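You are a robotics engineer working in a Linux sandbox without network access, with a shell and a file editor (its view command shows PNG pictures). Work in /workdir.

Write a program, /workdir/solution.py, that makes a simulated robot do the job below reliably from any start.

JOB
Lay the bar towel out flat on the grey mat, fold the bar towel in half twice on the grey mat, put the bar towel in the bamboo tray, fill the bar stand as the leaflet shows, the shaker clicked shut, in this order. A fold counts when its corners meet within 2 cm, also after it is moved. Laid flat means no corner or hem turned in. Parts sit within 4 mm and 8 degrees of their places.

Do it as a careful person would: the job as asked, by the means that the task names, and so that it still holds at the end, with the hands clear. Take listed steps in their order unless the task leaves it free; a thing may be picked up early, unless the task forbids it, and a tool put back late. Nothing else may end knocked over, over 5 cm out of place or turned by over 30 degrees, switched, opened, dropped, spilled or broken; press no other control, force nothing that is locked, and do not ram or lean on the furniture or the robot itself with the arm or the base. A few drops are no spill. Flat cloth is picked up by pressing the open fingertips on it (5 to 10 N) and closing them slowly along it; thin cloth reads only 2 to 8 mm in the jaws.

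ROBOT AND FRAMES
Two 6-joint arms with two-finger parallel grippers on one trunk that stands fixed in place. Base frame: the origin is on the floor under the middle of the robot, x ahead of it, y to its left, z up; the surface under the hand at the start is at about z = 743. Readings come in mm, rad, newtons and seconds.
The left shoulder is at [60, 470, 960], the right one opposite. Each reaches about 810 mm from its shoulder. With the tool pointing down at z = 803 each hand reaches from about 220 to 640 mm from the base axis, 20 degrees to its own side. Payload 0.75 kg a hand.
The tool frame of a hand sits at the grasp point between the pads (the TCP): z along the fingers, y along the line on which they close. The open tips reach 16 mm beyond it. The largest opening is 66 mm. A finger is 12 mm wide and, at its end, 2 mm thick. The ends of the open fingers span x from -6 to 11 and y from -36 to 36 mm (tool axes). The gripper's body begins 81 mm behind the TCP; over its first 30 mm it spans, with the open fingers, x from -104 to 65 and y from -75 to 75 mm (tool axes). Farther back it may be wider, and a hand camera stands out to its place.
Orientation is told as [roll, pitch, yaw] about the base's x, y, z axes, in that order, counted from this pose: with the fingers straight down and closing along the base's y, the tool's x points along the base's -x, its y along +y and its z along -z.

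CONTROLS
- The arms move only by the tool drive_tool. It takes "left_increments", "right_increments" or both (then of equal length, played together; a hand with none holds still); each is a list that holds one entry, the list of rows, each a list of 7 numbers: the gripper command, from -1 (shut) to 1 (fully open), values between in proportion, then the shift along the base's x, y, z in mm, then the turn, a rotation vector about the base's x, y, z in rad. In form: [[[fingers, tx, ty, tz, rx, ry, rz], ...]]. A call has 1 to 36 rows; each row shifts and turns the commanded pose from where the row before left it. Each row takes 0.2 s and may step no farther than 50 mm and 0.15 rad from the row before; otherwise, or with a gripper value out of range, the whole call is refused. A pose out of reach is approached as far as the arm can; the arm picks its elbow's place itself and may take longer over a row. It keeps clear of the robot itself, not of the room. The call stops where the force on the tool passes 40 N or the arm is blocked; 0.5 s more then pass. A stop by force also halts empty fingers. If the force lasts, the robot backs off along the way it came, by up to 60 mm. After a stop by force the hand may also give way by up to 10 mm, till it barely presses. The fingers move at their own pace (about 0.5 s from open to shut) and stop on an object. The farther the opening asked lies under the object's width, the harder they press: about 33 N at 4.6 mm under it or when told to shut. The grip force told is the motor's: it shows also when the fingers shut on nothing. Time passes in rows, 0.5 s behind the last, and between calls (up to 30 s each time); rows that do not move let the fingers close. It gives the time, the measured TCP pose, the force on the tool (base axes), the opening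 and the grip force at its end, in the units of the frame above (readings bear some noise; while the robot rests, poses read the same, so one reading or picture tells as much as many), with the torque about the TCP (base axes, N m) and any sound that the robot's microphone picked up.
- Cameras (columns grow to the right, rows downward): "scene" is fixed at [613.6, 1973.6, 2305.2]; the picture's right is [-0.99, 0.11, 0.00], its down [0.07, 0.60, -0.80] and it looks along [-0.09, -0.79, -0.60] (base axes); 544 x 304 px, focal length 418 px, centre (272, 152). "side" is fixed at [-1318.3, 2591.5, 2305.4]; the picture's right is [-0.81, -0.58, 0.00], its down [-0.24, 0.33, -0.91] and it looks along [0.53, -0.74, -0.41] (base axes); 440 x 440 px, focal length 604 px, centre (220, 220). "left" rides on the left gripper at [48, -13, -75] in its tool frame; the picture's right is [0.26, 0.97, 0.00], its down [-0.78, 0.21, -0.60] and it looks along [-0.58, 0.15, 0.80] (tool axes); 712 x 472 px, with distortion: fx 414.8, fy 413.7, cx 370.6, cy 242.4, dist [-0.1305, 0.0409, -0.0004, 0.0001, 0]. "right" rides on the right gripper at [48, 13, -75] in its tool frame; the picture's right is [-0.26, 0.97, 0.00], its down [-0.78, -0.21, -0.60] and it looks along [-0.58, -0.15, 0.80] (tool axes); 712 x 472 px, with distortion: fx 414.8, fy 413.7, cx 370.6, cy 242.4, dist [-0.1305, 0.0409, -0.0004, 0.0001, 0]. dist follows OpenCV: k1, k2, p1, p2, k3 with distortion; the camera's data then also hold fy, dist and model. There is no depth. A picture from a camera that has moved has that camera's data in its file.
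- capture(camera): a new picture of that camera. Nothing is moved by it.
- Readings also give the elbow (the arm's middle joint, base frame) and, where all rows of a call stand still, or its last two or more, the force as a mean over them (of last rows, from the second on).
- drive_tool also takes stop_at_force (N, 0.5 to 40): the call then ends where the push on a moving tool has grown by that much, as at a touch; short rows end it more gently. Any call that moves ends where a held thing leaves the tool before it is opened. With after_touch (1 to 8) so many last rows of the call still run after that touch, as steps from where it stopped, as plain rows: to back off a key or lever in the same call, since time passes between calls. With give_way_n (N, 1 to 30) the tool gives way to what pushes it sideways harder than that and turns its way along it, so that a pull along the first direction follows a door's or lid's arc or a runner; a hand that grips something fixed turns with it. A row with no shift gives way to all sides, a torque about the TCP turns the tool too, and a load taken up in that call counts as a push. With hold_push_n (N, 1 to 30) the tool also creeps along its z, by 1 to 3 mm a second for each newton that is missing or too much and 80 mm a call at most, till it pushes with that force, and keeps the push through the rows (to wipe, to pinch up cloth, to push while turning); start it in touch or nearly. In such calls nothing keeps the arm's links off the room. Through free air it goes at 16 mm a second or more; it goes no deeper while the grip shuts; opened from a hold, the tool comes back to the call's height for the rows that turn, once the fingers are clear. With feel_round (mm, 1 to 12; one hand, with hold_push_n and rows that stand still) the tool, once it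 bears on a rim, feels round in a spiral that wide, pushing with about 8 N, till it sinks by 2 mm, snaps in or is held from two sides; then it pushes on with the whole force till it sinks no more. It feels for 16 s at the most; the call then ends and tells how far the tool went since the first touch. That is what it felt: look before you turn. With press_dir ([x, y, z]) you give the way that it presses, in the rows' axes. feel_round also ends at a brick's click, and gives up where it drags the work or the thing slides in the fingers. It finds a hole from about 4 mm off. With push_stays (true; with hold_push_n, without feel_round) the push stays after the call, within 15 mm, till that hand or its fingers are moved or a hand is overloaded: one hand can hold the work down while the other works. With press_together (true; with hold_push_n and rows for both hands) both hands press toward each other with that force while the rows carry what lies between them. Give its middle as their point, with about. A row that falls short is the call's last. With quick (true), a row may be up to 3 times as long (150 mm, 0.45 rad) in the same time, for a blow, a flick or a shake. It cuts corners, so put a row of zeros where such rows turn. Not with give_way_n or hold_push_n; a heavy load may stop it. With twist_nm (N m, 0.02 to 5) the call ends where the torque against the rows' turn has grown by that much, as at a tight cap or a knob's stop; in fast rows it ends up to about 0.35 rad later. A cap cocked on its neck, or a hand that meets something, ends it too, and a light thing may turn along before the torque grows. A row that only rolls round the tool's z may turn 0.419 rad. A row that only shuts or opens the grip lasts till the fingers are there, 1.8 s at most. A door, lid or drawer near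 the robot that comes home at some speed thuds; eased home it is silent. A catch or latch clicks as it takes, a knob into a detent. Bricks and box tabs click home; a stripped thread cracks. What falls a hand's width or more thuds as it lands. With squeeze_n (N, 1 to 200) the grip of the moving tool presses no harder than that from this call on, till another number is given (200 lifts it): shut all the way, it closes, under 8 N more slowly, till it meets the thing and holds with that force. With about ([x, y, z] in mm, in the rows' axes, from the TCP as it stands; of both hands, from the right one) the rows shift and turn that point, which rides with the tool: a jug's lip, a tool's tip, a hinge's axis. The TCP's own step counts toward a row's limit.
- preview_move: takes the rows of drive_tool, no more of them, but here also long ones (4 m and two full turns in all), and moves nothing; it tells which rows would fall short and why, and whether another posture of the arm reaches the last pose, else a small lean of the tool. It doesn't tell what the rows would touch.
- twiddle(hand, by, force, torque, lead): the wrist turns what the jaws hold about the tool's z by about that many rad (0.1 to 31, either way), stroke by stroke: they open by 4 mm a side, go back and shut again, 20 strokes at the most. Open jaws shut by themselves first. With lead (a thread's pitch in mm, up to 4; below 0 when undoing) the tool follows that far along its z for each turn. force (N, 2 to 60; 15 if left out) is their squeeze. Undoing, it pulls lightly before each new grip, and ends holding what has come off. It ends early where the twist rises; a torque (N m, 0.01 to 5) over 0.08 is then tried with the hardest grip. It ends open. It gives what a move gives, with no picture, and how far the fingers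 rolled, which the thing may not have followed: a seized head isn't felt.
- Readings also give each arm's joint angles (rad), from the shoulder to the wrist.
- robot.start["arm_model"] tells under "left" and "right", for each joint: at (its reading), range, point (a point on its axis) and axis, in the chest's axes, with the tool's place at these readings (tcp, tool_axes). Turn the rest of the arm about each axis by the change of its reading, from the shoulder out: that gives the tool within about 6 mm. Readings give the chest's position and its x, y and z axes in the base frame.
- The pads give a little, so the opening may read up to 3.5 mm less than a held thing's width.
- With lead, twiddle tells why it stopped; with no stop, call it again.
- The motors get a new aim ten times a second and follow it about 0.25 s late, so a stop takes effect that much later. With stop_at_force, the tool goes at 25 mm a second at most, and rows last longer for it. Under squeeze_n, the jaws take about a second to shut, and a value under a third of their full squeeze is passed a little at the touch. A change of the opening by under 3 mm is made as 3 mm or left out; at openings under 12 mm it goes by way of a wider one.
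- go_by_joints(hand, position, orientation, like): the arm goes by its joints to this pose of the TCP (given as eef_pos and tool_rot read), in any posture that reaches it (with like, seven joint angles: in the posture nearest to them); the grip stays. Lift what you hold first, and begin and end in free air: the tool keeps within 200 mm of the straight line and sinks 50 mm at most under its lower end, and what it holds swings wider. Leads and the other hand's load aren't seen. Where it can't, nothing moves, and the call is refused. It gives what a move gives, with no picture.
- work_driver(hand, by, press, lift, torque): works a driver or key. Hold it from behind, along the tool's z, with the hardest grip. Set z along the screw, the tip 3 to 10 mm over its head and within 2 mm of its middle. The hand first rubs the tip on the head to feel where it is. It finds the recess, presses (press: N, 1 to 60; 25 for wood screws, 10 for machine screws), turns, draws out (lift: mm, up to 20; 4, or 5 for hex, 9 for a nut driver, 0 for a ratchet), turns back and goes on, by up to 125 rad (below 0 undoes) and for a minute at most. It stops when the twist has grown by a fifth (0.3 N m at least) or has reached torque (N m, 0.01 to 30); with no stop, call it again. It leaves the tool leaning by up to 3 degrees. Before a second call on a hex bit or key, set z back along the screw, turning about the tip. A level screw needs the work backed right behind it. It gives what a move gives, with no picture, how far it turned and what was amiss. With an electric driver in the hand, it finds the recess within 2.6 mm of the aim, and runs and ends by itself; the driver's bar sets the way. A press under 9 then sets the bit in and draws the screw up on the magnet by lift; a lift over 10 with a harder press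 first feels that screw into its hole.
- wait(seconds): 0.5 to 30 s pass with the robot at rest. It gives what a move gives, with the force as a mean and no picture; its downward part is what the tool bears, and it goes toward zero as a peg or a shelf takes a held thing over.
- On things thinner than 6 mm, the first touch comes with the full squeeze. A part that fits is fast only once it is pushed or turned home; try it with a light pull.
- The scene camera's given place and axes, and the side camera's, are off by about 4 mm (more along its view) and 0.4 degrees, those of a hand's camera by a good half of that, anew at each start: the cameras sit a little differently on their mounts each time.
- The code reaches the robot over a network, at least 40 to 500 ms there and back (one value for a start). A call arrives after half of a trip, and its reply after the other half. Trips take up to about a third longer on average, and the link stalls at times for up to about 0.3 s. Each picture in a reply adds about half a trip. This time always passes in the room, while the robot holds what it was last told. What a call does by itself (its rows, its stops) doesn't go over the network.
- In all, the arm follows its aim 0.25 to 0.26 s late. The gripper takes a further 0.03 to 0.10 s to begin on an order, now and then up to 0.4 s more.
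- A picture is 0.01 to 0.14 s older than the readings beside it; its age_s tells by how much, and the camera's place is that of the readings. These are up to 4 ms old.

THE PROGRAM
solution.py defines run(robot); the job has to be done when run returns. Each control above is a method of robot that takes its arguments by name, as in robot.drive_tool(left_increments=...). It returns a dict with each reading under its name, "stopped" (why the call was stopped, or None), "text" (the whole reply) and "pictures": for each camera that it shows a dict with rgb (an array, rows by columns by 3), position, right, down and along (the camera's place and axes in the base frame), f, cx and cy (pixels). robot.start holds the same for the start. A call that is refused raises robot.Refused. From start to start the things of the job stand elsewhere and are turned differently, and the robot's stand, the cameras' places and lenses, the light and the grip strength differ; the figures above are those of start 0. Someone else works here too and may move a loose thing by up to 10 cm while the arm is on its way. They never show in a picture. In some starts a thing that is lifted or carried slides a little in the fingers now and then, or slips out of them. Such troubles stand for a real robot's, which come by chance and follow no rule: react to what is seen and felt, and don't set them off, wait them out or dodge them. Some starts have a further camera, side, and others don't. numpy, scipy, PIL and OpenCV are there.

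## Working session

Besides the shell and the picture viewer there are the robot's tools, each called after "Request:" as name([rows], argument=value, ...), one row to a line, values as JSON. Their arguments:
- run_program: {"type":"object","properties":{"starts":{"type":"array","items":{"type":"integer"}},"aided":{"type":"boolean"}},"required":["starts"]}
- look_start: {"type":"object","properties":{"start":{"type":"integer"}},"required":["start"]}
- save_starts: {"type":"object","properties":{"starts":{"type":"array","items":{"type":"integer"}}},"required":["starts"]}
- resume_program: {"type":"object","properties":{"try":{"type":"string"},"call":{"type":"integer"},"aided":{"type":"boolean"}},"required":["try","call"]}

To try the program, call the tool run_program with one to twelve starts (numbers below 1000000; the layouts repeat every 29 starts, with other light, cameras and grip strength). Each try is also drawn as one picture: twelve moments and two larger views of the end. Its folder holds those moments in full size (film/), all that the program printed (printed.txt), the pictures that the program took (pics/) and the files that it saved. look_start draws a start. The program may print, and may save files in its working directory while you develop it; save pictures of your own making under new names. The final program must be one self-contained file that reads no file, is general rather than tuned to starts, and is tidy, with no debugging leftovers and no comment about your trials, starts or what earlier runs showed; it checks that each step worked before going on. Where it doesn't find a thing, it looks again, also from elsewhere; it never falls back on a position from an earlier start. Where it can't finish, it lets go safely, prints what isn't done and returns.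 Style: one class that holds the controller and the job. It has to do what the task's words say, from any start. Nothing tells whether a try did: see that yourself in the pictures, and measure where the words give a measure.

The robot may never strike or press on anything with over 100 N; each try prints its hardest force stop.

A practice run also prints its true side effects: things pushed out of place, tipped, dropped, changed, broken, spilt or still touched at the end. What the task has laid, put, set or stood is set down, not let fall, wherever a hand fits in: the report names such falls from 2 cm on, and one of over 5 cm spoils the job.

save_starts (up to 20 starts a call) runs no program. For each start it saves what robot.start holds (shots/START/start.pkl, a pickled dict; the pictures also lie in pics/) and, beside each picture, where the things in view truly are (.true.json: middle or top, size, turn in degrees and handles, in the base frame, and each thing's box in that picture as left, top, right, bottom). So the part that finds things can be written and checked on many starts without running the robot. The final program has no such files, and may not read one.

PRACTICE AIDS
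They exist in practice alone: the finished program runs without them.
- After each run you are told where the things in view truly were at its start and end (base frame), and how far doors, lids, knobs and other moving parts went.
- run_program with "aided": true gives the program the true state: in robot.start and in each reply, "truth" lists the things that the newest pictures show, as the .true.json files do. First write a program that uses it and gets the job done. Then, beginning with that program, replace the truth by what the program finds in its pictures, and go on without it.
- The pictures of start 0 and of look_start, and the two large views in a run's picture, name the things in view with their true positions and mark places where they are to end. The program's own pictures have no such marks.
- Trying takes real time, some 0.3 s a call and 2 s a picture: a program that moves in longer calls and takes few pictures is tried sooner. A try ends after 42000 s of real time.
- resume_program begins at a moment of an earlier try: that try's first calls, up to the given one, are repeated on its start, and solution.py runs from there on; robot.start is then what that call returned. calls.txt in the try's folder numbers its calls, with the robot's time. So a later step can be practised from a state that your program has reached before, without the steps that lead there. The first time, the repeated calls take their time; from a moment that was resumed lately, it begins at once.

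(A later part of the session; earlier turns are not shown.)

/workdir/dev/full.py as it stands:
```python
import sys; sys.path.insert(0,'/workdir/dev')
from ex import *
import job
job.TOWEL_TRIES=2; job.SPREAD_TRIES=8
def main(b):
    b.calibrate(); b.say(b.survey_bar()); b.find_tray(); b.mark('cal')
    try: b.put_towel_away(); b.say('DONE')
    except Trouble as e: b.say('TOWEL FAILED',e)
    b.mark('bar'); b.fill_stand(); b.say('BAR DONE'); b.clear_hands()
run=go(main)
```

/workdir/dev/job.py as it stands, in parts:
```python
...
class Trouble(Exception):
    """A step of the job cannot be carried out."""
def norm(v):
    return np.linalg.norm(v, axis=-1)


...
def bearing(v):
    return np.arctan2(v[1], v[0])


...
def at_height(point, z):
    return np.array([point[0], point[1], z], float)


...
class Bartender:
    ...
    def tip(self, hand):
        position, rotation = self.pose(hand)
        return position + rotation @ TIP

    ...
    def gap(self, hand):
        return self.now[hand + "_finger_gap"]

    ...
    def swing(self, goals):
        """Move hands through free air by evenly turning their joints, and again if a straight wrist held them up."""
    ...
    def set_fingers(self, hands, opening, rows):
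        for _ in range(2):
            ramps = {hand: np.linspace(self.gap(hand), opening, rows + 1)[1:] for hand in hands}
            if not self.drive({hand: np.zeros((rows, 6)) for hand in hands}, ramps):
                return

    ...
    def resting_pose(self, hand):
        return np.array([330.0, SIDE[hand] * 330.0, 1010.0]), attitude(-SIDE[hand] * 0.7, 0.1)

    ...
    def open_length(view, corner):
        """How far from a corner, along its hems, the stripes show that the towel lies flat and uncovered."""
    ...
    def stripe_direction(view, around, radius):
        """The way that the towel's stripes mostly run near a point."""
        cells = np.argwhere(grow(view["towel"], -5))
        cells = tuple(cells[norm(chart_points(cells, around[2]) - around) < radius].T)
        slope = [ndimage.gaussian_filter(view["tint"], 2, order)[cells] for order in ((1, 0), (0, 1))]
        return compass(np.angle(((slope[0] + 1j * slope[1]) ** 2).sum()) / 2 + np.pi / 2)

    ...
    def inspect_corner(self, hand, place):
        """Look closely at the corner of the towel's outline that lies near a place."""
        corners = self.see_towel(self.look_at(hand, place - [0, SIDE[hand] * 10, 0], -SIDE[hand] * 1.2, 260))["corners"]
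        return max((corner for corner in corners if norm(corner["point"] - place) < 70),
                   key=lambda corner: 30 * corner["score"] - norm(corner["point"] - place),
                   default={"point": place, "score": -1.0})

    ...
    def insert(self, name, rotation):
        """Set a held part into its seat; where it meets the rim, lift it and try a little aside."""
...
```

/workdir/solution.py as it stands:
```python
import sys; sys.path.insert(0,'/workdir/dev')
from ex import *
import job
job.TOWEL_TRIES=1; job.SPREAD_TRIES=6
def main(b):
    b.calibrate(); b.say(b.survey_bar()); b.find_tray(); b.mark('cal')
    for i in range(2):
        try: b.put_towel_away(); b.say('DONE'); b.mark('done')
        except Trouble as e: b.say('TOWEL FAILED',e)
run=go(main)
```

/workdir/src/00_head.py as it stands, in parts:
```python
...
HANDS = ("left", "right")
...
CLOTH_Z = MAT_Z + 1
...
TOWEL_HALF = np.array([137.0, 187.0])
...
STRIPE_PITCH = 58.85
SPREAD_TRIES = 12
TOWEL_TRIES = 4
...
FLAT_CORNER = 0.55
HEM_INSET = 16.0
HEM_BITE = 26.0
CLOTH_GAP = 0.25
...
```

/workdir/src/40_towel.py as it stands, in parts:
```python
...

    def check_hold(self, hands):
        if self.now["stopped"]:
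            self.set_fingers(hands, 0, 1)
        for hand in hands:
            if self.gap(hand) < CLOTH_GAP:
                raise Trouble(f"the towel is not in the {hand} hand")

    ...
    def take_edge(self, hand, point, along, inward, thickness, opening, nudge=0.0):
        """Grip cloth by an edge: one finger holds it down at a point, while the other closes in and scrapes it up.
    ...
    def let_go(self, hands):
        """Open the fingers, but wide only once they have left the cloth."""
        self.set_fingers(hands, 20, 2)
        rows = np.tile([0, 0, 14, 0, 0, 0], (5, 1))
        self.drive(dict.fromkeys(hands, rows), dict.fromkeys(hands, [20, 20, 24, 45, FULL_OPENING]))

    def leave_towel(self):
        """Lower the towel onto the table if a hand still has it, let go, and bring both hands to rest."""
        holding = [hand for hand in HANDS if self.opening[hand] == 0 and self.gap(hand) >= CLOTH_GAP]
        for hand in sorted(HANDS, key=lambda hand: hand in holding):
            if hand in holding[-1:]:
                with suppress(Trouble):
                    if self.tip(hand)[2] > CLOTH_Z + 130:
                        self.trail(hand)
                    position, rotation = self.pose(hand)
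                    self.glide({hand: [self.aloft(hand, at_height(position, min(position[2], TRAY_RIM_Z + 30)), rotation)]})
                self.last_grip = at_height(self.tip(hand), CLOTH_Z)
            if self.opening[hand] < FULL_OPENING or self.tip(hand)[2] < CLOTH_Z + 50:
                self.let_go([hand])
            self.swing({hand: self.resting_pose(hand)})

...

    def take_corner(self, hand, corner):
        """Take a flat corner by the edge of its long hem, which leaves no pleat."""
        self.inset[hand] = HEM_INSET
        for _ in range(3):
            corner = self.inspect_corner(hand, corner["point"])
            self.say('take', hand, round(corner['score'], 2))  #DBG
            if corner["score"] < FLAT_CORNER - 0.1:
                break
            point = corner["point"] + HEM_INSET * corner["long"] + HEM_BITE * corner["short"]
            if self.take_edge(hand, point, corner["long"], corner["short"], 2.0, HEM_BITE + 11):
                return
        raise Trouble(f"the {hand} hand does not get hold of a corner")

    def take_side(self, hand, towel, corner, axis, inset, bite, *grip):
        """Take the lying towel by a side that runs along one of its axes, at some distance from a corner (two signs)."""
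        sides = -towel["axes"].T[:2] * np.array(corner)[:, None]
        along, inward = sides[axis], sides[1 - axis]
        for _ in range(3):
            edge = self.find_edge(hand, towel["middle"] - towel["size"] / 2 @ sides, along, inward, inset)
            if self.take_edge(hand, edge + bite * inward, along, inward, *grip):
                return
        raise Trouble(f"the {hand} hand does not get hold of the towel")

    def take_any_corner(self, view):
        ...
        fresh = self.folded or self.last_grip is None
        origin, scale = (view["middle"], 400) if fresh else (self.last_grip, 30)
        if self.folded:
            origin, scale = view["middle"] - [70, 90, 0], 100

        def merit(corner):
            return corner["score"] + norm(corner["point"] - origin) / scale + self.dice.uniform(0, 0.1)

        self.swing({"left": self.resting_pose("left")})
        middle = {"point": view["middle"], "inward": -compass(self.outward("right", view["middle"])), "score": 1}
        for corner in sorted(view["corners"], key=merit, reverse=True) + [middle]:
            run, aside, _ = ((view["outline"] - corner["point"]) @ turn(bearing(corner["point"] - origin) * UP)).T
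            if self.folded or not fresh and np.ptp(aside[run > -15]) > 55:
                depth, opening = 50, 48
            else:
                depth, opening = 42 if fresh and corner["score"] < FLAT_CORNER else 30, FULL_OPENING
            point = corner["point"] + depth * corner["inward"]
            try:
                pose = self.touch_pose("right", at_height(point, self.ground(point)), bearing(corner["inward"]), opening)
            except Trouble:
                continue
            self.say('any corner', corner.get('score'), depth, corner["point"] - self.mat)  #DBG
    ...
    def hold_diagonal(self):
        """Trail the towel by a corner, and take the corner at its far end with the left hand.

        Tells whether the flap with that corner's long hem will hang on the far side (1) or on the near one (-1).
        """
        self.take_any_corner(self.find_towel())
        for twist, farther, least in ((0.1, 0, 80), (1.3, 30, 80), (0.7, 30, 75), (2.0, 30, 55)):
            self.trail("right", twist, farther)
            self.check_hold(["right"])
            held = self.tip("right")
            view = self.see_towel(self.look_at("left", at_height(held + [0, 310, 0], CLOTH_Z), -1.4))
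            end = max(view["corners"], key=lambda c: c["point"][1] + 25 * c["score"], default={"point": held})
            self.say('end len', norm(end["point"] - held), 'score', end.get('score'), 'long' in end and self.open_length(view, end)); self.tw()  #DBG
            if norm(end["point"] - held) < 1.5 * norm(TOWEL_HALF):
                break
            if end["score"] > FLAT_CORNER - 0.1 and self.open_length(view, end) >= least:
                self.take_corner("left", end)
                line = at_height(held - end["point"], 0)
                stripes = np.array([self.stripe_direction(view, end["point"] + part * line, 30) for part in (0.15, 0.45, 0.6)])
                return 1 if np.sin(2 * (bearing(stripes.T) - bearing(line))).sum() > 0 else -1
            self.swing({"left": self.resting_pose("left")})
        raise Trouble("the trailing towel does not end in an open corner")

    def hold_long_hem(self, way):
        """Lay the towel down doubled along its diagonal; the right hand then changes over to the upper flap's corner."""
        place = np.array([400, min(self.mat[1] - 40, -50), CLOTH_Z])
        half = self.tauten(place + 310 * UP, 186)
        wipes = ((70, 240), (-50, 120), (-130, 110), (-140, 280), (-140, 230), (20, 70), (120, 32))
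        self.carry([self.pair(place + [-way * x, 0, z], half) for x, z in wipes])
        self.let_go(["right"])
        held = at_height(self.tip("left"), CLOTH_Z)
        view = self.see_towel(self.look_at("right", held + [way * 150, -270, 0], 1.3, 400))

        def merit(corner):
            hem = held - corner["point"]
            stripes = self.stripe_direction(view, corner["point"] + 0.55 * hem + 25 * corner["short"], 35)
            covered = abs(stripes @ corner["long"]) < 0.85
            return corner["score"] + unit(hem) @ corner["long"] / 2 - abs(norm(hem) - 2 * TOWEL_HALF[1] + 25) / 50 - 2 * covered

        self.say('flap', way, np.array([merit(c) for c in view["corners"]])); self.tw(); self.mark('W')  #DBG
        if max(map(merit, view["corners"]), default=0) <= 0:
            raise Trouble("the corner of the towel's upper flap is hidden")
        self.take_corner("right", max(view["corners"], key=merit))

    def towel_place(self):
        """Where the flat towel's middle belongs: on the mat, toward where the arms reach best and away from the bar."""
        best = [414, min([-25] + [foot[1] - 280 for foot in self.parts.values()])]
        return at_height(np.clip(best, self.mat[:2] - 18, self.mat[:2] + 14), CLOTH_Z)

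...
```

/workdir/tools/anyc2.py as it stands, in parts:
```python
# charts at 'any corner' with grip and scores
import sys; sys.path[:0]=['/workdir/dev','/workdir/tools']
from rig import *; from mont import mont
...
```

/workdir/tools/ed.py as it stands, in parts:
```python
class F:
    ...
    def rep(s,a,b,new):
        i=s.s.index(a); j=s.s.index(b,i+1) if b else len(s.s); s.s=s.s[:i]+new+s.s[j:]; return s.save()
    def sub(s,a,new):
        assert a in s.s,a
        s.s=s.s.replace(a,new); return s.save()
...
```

View /workdir/view/a.jpg

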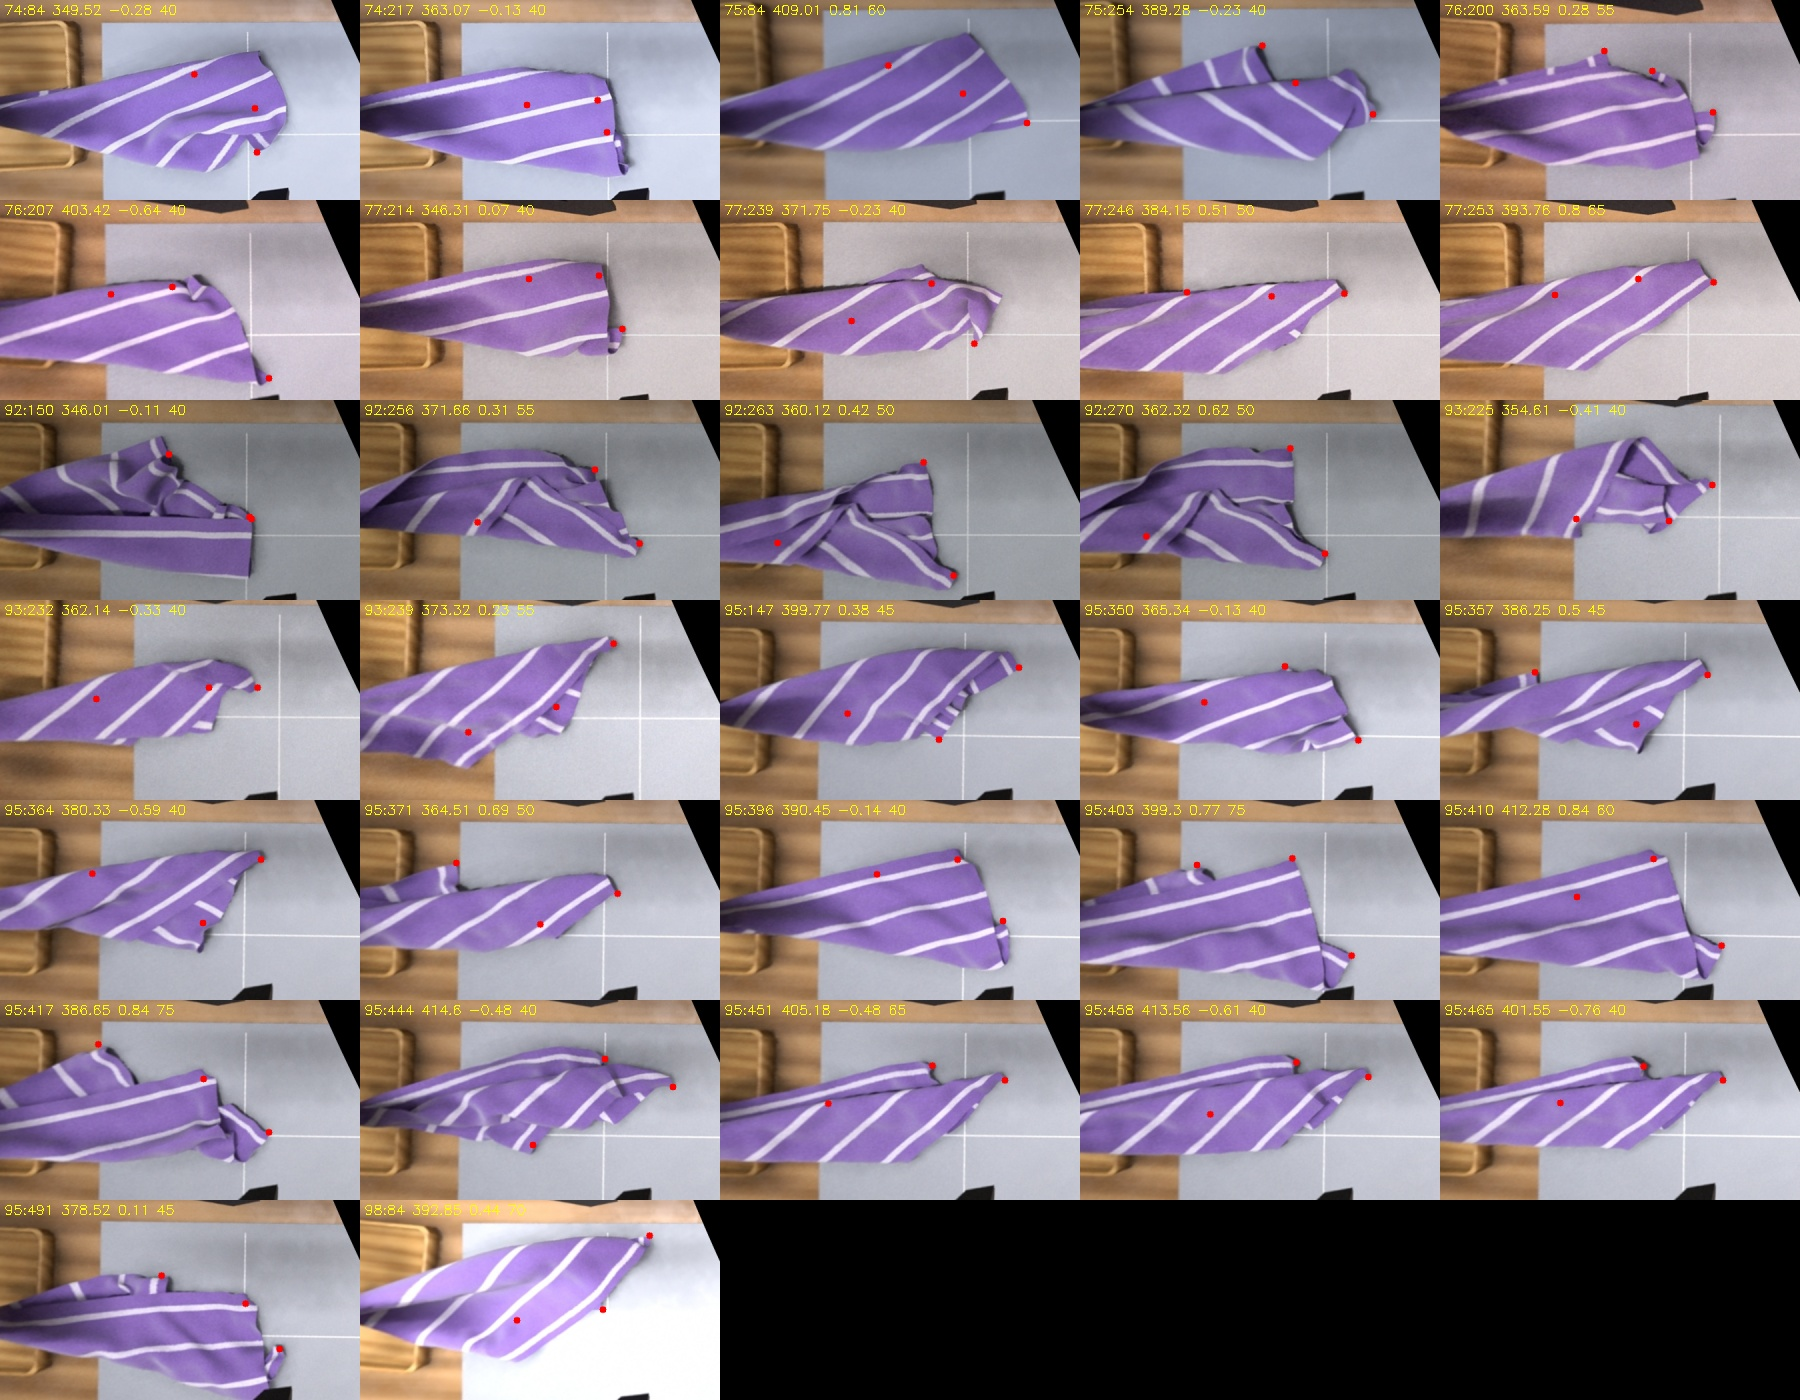

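```bash
cd /workdir && cat > /tmp/e.py <<'E'
import sys; sys.path.insert(0,'/workdir/tools')
from ed import F
f=F('40_towel.py')
f.sub('''                self.last_grip = at_height(self.tip(hand), CLOTH_Z)
''','')
f.sub('''    def check_hold(self, hands):
        if self.now["stopped"]:
            self.set_fingers(hands, 0, 1)
        for hand in hands:
            if self.gap(hand) < CLOTH_GAP:
''','''    def has_cloth(self, hand):
        return self.opening[hand] == 0 and self.gap(hand) >= CLOTH_GAP

    def check_hold(self, hands):
        if self.now["stopped"]:
            self.set_fingers(hands, 0, 1)
        for hand in hands:
            if not self.has_cloth(hand):
''')
f.sub('[hand for hand in HANDS if self.opening[hand] == 0 and self.gap(hand) >= CLOTH_GAP]','list(filter(self.has_cloth, HANDS))')
f.sub('''once they have left the cloth."""
''','''once they have left the cloth."""
        if self.has_cloth("right"):
            self.last_grip = at_height(self.tip("right"), CLOTH_Z)
''')
f.sub('depth, opening = 50, 48','depth, opening = 46, 48')
f.rep('            if norm(end["point"] - held) < 1.5','            self.swing({"left": self.resting_pose("left")})\n        raise Trouble("the trailing','''            is_open = end["score"] > FLAT_CORNER - 0.1 and self.open_length(view, end) >= least
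            if norm(end["point"] - held) < (1.61 if is_open else 1.42) * norm(TOWEL_HALF):
                break
            if is_open and self.take_corner("left", end):
                line = at_height(held - end["point"], 0)
                stripes = np.array([self.stripe_direction(view, end["point"] + part * line, 30) for part in (0.15, 0.45, 0.6)])
                return 1 if np.sin(2 * (bearing(stripes.T) - bearing(line))).sum() > 0 else -1
''')
f.sub('default={"point": held})','default={"point": held, "score": 0})')
f.rep('    def take_corner(','    def take_side(','''    def take_corner(self, hand, corner):
        """Take a flat corner by the edge of its long hem, which leaves no pleat. Tells whether the hand has it."""
        self.inset[hand] = HEM_INSET
        with suppress(Trouble):
            for _ in range(3):
                corner = self.inspect_corner(hand, corner["point"])
                self.say('take', hand, round(corner['score'], 2))  #DBG
                if corner["score"] < FLAT_CORNER - 0.1:
                    break
                point = corner["point"] + HEM_INSET * corner["long"] + HEM_BITE * corner["short"]
                if self.take_edge(hand, point, corner["long"], corner["short"], 2.0, HEM_BITE + 11):
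                    return True
        return False

''')
f.rep('        if max(map(merit, view["corners"]), default=0) <= 0:','    def towel_place(','''        corner = max(view["corners"], key=merit, default=None)
        if corner is None or merit(corner) <= 0 or not self.take_corner("right", corner):
            raise Trouble("the corner of the towel's upper flap does not lie open")

''')
F('00_head.py').sub('SPREAD_TRIES = 12','SPREAD_TRIES = 16')
E
python3 /tmp/e.py && python3 tools/build.py && cat src/50_bar_vision.py
```

```text
    # ------------------------------------------------------------------ seeing the bar parts

    def fingers_in(self, view):
        """The pixels of a view that its own hand's fingers hide."""
        if view["gap"] > FULL_OPENING - 2:
            return self.finger_shadow[view["hand"]]
        shape, mask = hand_shape(view["gap"]), np.zeros(view["rgb"].shape[:2], np.uint8)
        for side in (1, -1):
            finger = shape[(shape[:, 2] > -56) & (side * shape[:, 1] > 0)]
            cv2.fillConvexPoly(mask, cv2.convexHull(project(view, placed(view["tool"], finger)).astype(np.int32)), 1)
        return grow(mask, 4)

    def see_edges(self, view):
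        """Add to a view its colour gradients, and how clearly an edge runs through each pixel (as a double angle)."""
        if "slopes" not in view:
            image = cv2.GaussianBlur(np.log(view["rgb"].astype(np.float32) + 25), (0, 0), 1.0)
            dx, dy = view["slopes"] = [cv2.Sobel(image, -1, *order) / 8 for order in ((1, 0), (0, 1))]
            tensor = np.dstack([(dx * dx - dy * dy).sum(2), 2 * (dx * dy).sum(2), (dx * dx + dy * dy).sum(2)])
            tensor = cv2.GaussianBlur(tensor, (0, 0), 0.8)
            gold = np.clip((-0.22 - magenta(view["rgb"])) / 0.12, 0, 1)
            dark = np.clip((0.55 - view["rgb"].max(2) / np.percentile(view["rgb"].max(2), 65)) / 0.15, 0, 1)
            clear = ~self.fingers_in(view)
            view["cues"] = (np.dstack([tensor[..., :2] / (tensor[..., 2:] + 0.0025), gold, dark, clear])
                            * clear[..., None]).astype(np.float32)
        return view

    @staticmethod
    def traced(view, points, tangents):
        """Pixels and normals of edge points."""
        pixels = project(view, points)
        return pixels, unit(project(view, points + 0.2 * tangents) - pixels)[:, ::-1] * [-1, 1]

    def likeness(self, views, name, profile, feet):
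        """How well the views agree that a round shape stands at each place of a small patch."""
        middle = feet.mean(0)
        total, weight = 0.0, 0.7
        for view in views:
            if in_picture(view, project(view, middle + profile[-1, 0] / 2 * UP), -20):
                points, tangents = silhouette(profile, view["eye"] - middle)
                angles = 2 * bearing(self.traced(view, points + middle, tangents)[1].T)
                core = np.linspace(0, profile[-1, 0] * UP, 8)
                pixels = project(view, feet[:, None] + np.r_[core, points]).astype(np.float32)
                inner, cues = np.split(cv2.remap(self.see_edges(view)["cues"], pixels, None, cv2.INTER_LINEAR), [8], 1)
                gold, dark = inner[..., 2].mean(1), inner[..., 3].mean(1)
                tone = {"bottle": dark - gold, "muddler": 0.5 - gold, "hole": 0.5 - gold}.get(name, gold)
                seen = cues[..., 4].mean(1)
                total += (cues[..., 0] * np.cos(angles) + cues[..., 1] * np.sin(angles)).mean(1) + 0.25 * tone * seen
                weight += seen
        return np.broadcast_to(total / weight, len(feet))

    def likeness_map(self, views, name, profile, grid):
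        tiles = [np.split(band, band.shape[1] // 20, axis=1) for band in np.split(grid, len(grid) // 20)]
        return np.block([[self.likeness(views, name, profile, tile.reshape(-1, 3)).reshape(20, 20) for tile in band]
                         for band in tiles])

    def in_sight(self, eye, points, ignore):
        """Whether points are hidden neither by the stand's top nor by a part."""
        crossing = eye + (points - eye) * (self.stand[2] - eye[2]) / (points[:, 2:] - eye[2])
        aside = (np.abs((crossing - self.stand[:3]) @ turn(self.stand[3] * UP))[:, :2] > STAND_HALF).any(1)
        seen = aside | (points[:, 2] > self.stand[2] - 6)
        for name, foot in self.parts.items():
            if name not in ignore:
                seen &= ~hidden_by(PROFILES[name], eye - foot, points - foot)
        return seen

    def fit_edges(self, views, model, values, freedom, ignore=(), enough=20):
        """Adjust the values of a model, which tells its edge points for a view, till they lie on the views' edges.

        Tells the values and the share of points that met an edge.
        """
        first = values = np.array(values, float)
        for reach in (7.0, 3.0, 1.5):
            found = []
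            for view in views:
                points, tangents, place = model(view, values)
                spots = place(values, points)
                pixels, normals = self.traced(view, spots, place(values, points + tangents) - spots)
                keep = in_picture(view, pixels) & (sample(self.see_edges(view)["cues"][..., 4], pixels) > 0.9)
                keep &= self.in_sight(view["eye"], spots, ignore)
                if keep.sum() < 8:
                    continue
                pixels, normals, scale = pixels[keep], normals[keep], view["f"] / norm(spots[keep] - view["eye"])
                steps = np.linspace(-1, 1, 61)
                probes = (pixels[:, None] + (reach * scale + 1)[:, None, None] * steps[:, None] * normals[:, None])
                dx, dy = (cv2.remap(slope, probes.astype(np.float32), None, cv2.INTER_CUBIC) for slope in view["slopes"])
                nx, ny = normals.T[..., None, None]
                strength = (norm(dx * nx + dy * ny) - norm(dy * nx - dx * ny)) * (1 - 0.4 * steps ** 2)
                hits = probes[np.arange(len(probes)), strength.argmax(1)]
                found.append((view, points[keep], hits, normals, np.clip(strength.max(1) / 0.05, 0, 1), 0.5 + 0.4 * scale))
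            if not found:
                return first, 0.0

            def misses(values):
                return np.concatenate([((project(view, place(values, points)) - hits) * normals).sum(1) / blur
                                       for view, points, hits, normals, _, blur in found])

            trust = np.concatenate([entry[4] for entry in found])
            values = least_squares(lambda v: np.r_[trust * soften(misses(v), reach / 2), (v - first) / freedom], values).x
        return values, (trust * (np.abs(misses(values)) < 1.3)).sum() / max(len(trust), enough)

    def fit_part(self, views, name, foot, rise=0.05):
        """The exact place of an upright part that stands near foot, and how well it fits there."""
        def model(view, foot):
            return *silhouette(PROFILES[name], view["eye"] - foot), np.add

        return self.fit_edges(views, model, foot, [20, 20, rise], [name])

    def side_view(self, place):
        """A picture of a place from the right hand, shifted so that it agrees with the left one about the stand."""
        station = self.mat + [40, -20, 190]
        self.swing({"right": self.aloft("right", station, attitude(bearing(place - station), 0.45))})
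        view = self.look("right")
        stand, quality = self.fit_stand([view], self.stand)
        shift = place - stand[:3] - turn((stand - self.stand)[3] * UP) @ (place - self.stand[:3])
        self.say('side', shift, quality)  #DBG
        return dict(view, eye=view["eye"] + shift) if quality > GOOD_FIT else view

    def fit_held(self, name, place):
        """See from two sides how a part has shifted and tipped in the fingers, and note its pose in the tool frame."""
        views, grip = [self.side_view(place), self.look("left")], GRIPS[name][0] * UP
        tool, pivots = self.pose("left"), np.array([[0, 1, 0], np.cross([0, 1, 0], self.held[1][:, 2])])

        def pose(values):
            rotation = turn(values[3:] @ pivots) @ self.held[1]
            return placed(self.held, grip) + values[:3] - rotation @ grip, rotation

        def model(view, values):
            foot, rotation = pose(values)
            eye = ((view["eye"] - tool[0]) @ tool[1] - foot) @ rotation
            return *silhouette(PROFILES[name], eye), lambda values, points: placed(tool, placed(pose(values), points))

        near, far = (self.fit_edges(views, model, np.zeros(5), freedom, [name])
                     for freedom in np.outer([1, 4], [1, 0.4, 0.7, 0.015, 0.006]))
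        self.held = pose(far[0] if far[1] > near[1] + 0.06 else near[0])
        self.say('held', near[0] * [1, 1, 1, 57, 57], near[1], far[0] * [1, 1, 1, 57, 57], far[1], self.off(name, placed(tool, placed(self.held, PROFILES[name][-1, 0] / 2 * UP)) - PROFILES[name][-1, 0] / 2 * UP), 57 * (tool[1] @ self.held[1])[:2, 2], self.tr(name).get('tilt'))  #DBG

    def fit_stand(self, views, stand):
        """The exact x, y, z and yaw of the stand's top, and how well it fits there."""
        pieces = [(ring(0, radius)[0] + [along, 0, 0], ring(0, radius)[1]) for along, radius in HOLES.values()]
        corners = np.array([[1, 1, 0], [1, -1, 0], [-1, -1, 0], [-1, 1, 0]]) * [*STAND_HALF, 0]
        pieces += [(np.linspace(a, b, 14)[1:-1], np.tile(unit(b - a), (12, 1))) for a, b in zip(corners, np.roll(corners, 1, 0))]

        def place(values, points):
            return points @ turn(-values[3] * UP) + values[:3]

        return self.fit_edges(views, lambda *_: (*map(np.concatenate, zip(*pieces)), place), stand, [20, 20, 1, 0.2],
                              enough=80)

    def search_stand(self, views, grid):
        """Find the stand by its holes and by the parts that are in them."""
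        maps = [self.likeness_map(views, name, PROFILES[name], grid + (STAND_Z - TABLE_Z - GRIPS[name][1]) * UP)
                if name in self.seated else self.likeness_map(views, "hole", np.array([[STAND_Z - TABLE_Z, radius]]), grid)
                for name, (_, radius) in HOLES.items()]
        yaws = np.radians(np.arange(0, 360, 2))
        votes = np.array([sum(ndimage.shift(likeness, -along / 3 * compass(yaw)[:2], order=1)
                              for likeness, (along, _) in zip(maps, HOLES.values())) for yaw in yaws])
        best = np.unravel_index(votes.argmax(), votes.shape)
        self.stand = np.r_[grid[best[1:]][:2], STAND_Z, yaws[best[0]]]
        for name in self.seated:
            self.parts[name] = self.seat(name)

    def search_bar(self, views):
        """Find the stand and the loose parts anywhere beside the mat. Tells the names of what was not found."""
        x, y = np.mgrid[150:810:3, 60:720:3]
        grid = np.dstack([x, y + self.mat[1], np.full(x.shape, TABLE_Z)])
        self.search_stand(views, grid)
        free = (np.abs((grid - self.stand[:3]) @ turn(self.stand[3] * UP))[..., :2] > STAND_HALF + 5).any(2)
        loose = [name for name in GRIPS if name not in self.seated]
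        maps = {name: self.likeness_map(views, name, PROFILES[name], grid) for name in loose}
        while maps:
            name = max(maps, key=lambda name: (maps[name] * free).max())
            self.parts[name] = grid[np.unravel_index((maps.pop(name) * free).argmax(), free.shape)]
            free &= norm(grid - self.parts[name]) > PROFILES[name][:, 1].max() + 12
        quality = {}
        self.stand, quality["stand"] = self.fit_stand(views, self.stand)
        for name in loose:
            fits = [self.fit_part(views, name, self.parts[name])]
            if name == loose[0] and fits[0][1] < GOOD_FIT + 0.15:
                fits.append(self.fit_part(views, name, self.seat(name), 3))
            self.parts[name], quality[name] = max(fits, key=lambda fit: fit[1])
        self.say('bar', {n: round(100 * q) for n, q in quality.items()})  #DBG
        return [name for name in quality if quality[name] < GOOD_FIT]

    def survey_bar(self):
        """Look at the bar things from several sides, and from more if need be. Tells the names of what is missing."""
        views = []
        self.swing({"right": self.resting_pose("right")})
        for stations in (((380, 360, 0.9), (380, 430, -0.6), (540, 380, 0.0), (450, 330, -1.3)),
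                         ((560, 540, 0.4), (300, 560, 1.4), (290, 300, -1.8), (540, 200, -0.5))):
            views += [self.look_at("left", np.array([x, self.mat[1] + y, STAND_Z]), heading, 440) for x, y, heading in stations]
            missing = self.search_bar(views)
            if not missing:
                break
        return missing

    def see_label(self, views):
        """The heading of the bottle's label, a patch that is bluer than the glass below it."""
        out = compass(np.radians(np.arange(360)))
        total, weight = np.zeros((2, 360)), 0.02
        for view in views:
            foot = self.fit_part([view], "bottle", self.parts["bottle"])[0]
            points = foot + 15.5 * out + np.r_[8:23:2, 30:45:2][:, None, None] * UP
            pixels = project(view, points)
            blue = sample(np.log((view["rgb"][..., 2] + 10.0) / (view["rgb"][..., 0] + 10.0)), pixels)
            seen = np.maximum((unit((view["eye"] - foot) * [1, 1, 0]) * out).sum(1) - 0.4, 0)
            seen *= sample(view["cues"][..., 4], pixels).min(0) * self.in_sight(view["eye"], points[8], ["bottle"])
            contrast = blue[8:].mean(0) - blue[:8].mean(0)
            total += seen * np.array([contrast, ndimage.gaussian_filter1d(contrast, 4, order=1, mode="wrap")])
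            weight += seen
        contrast, slope = total / weight
        sides = np.roll(slope, LABEL_DEGREES // 2) - np.roll(slope, -(LABEL_DEGREES // 2))
        return np.radians((ndimage.uniform_filter1d(contrast, LABEL_DEGREES, mode="wrap") + 3 * sides).argmax())
```

```bash
cd /workdir && grep -E 'Trouble.*(tin|dome|cap|jigger|bottle|muddler|stand)' runs/03[4-9]*/out.txt runs/081*/out.txt | grep -v trailing | sed 's/runs.//; s/.out.txt//' | cut -c1-170; ls -d runs/03[4-9]* | tr '\n' ' '; cat dev/bar2.py
```

```text
036_start1:[109] Trouble: the dome is not in the hand stopped in row 2 (left hand): the held thing left the tool; the commanded pose is now the measured one [379.5 490.4 
036_start1:[245] Trouble: the jigger does not go into its place None [268.8 289.9 800.5]
036_start1:[317] Trouble: the jigger does not go into its place None [267.5 287.5 801.5]
036_start8:[249] Trouble: the fingers did not get down to the muddler None [368.  371.6 887.7]
036_start9:[303] Trouble: the jigger does not go into its place None [413.6 298.7 799. ]
037_start0:[110] Trouble: the fingers missed the dome stopped in row 2 (left hand): the held thing left the tool; the commanded pose is now the measured one [451.2 258.4 
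037_start10:[66] Trouble: the tin is not where it should be None [472.1 426.2 934.5]
037_start10:[87] Trouble: the fingers missed the tin None [474.7 426.2 840.9]
037_start10:[101] Trouble: the tin is not where it should be None [526.5 506.2 934.8]
037_start10:[114] Trouble: the tin is not where it should be None [523.7 503.7 935. ]
037_start10:[127] Trouble: the tin is not where it should be None [525.8 505.7 936.4]
037_start10:[151] Trouble: the tin slipped or was stopped on its way stopped in row 10 (left hand): the held thing left the tool; the commanded pose is now the measured o
037_start10:[169] Trouble: the tin cannot be found None [ 415.1  189.8 1098.3]
037_start10:[186] Trouble: the tin cannot be found None [ 415.8  192.4 1096.7]
037_start10:job.Trouble: the tin cannot be found
037_start11:[248] Trouble: the cap did not go into its place None [422.7 225.4 755.6]
037_start12:[502] Trouble: the cap did not go into its place None [312.9 508.7 759.5]
037_start12:[666] Trouble: the jigger is not where it should be None [622.4 451.  940.6]
037_start12:[683] Trouble: the jigger cannot be found None [ 412.4  241.5 1094.4]
037_start12:[700] Trouble: the jigger cannot be found None [ 413.   241.3 1093.1]
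037_start12:[713] Trouble: the jigger is not where it should be None [642.3 458.4 940.9]
037_start12:job.Trouble: the jigger is not where it should be
037_start15:[251] Trouble: the cap did not go into its place None [235.6 206.2 759.9]
037_start3:[249] Trouble: the cap did not go into its place None [545.4 310.1 757.2]
037_start3:[379] Trouble: the cap did not go into its place None [546.6 309.3 756.4]
037_start8:[647] Trouble: the muddler did not go into its place None [428.3 348.9 899.2]
037_start8:job.Trouble: the muddler did not go into its place
038_start15:[74] Trouble: the fingers missed the tin None [405.2 389.6 840.4]
038_start15:[250] Trouble: the bottle slipped or was stopped on its way stopped in row 8 (left hand): the held thing left the tool; the commanded pose is now the measured
038_start8:[239] Trouble: the stand is not where it was None [523.2 248.1 938.2]
038_start8:[250] Trouble: the stand is not where it was None [518.7 247.1 943.3]
038_start8:[261] Trouble: the stand is not where it was None [523.3 246.  941.2]
038_start8:[272] Trouble: the stand is not where it was None [518.8 245.  942.6]
038_start8:[367] Trouble: the muddler did not go into its place None [366.9 366.6 851.7]
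038_start8:[379] Trouble: the stand is not where it was None [519.3 247.6 943.9]
038_start8:[392] Trouble: the muddler is not where it should be None [112.  283.2 938.1]
038_start8:[405] Trouble: the muddler is not where it should be None [115.  282.4 936.7]
038_start8:job.Trouble: the muddler is not where it should be
038_start9:[108] Trouble: the dome slipped or was stopped on its way stopped in row 14 (left hand): the held thing left the tool; the commanded pose is now the measured o
038_start9:[133] Trouble: the dome slipped or was stopped on its way stopped in row 14 (left hand): the held thing left the tool; the commanded pose is now the measured o
038_start9:[295] Trouble: the bottle does not sit in its hole None [597.8 314.5 937. ]
039_start14:[137] Trouble: the fingers missed the cap None [289.5 361.1 762.5]
039_start8:[276] Trouble: the jigger did not go into its place None [302.2 274.3 811.7]
039_start8:[441] Trouble: the bottle did not go into its place None [460.1 400.  827.9]
081_start67:[542] Trouble: the fingers missed the dome None [441.  387.4 791.7]
081_start70:[550] Trouble: the fingers missed the tin None [482.  308.7 839.8]
runs/034_start1 runs/034_start19 runs/034_start8 runs/034_start9 runs/035_start9 runs/036_start1 runs/036_start19 runs/036_start8 runs/036_start9 runs/037_start0 runs/037_start1 runs/037_start10 runs/037_start11 runs/037_start12 runs/037_start13 runs/037_start15 runs/037_start3 runs/037_start4 runs/037_start6 runs/037_start7 runs/037_start8 runs/038_start12 runs/038_start15 runs/038_start3 runs/038_start8 runs/038_start9 runs/039_start14 runs/039_start17 runs/039_start8 runs/039_start9 import sys; sys.path.insert(0,'/workdir/dev')
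from ex import *
def main(b):
    b.calibrate(); b.mark('cal'); b.fill_stand()
    b.say('DONE',(b.tr('bottle')['yaw']-b.tr('stand')['yaw']+180)%360-180)
run=go(main)
```

```bash
cd /workdir && sed -i 's/job.TOWEL_TRIES=2; job.SPREAD_TRIES=8/job.TOWEL_TRIES=3; job.SPREAD_TRIES=10/' dev/full.py && cp dev/full.py solution.py; python3 -m pyflakes dev/job.py 2>/dev/null | head
```

```text
(no output)
```

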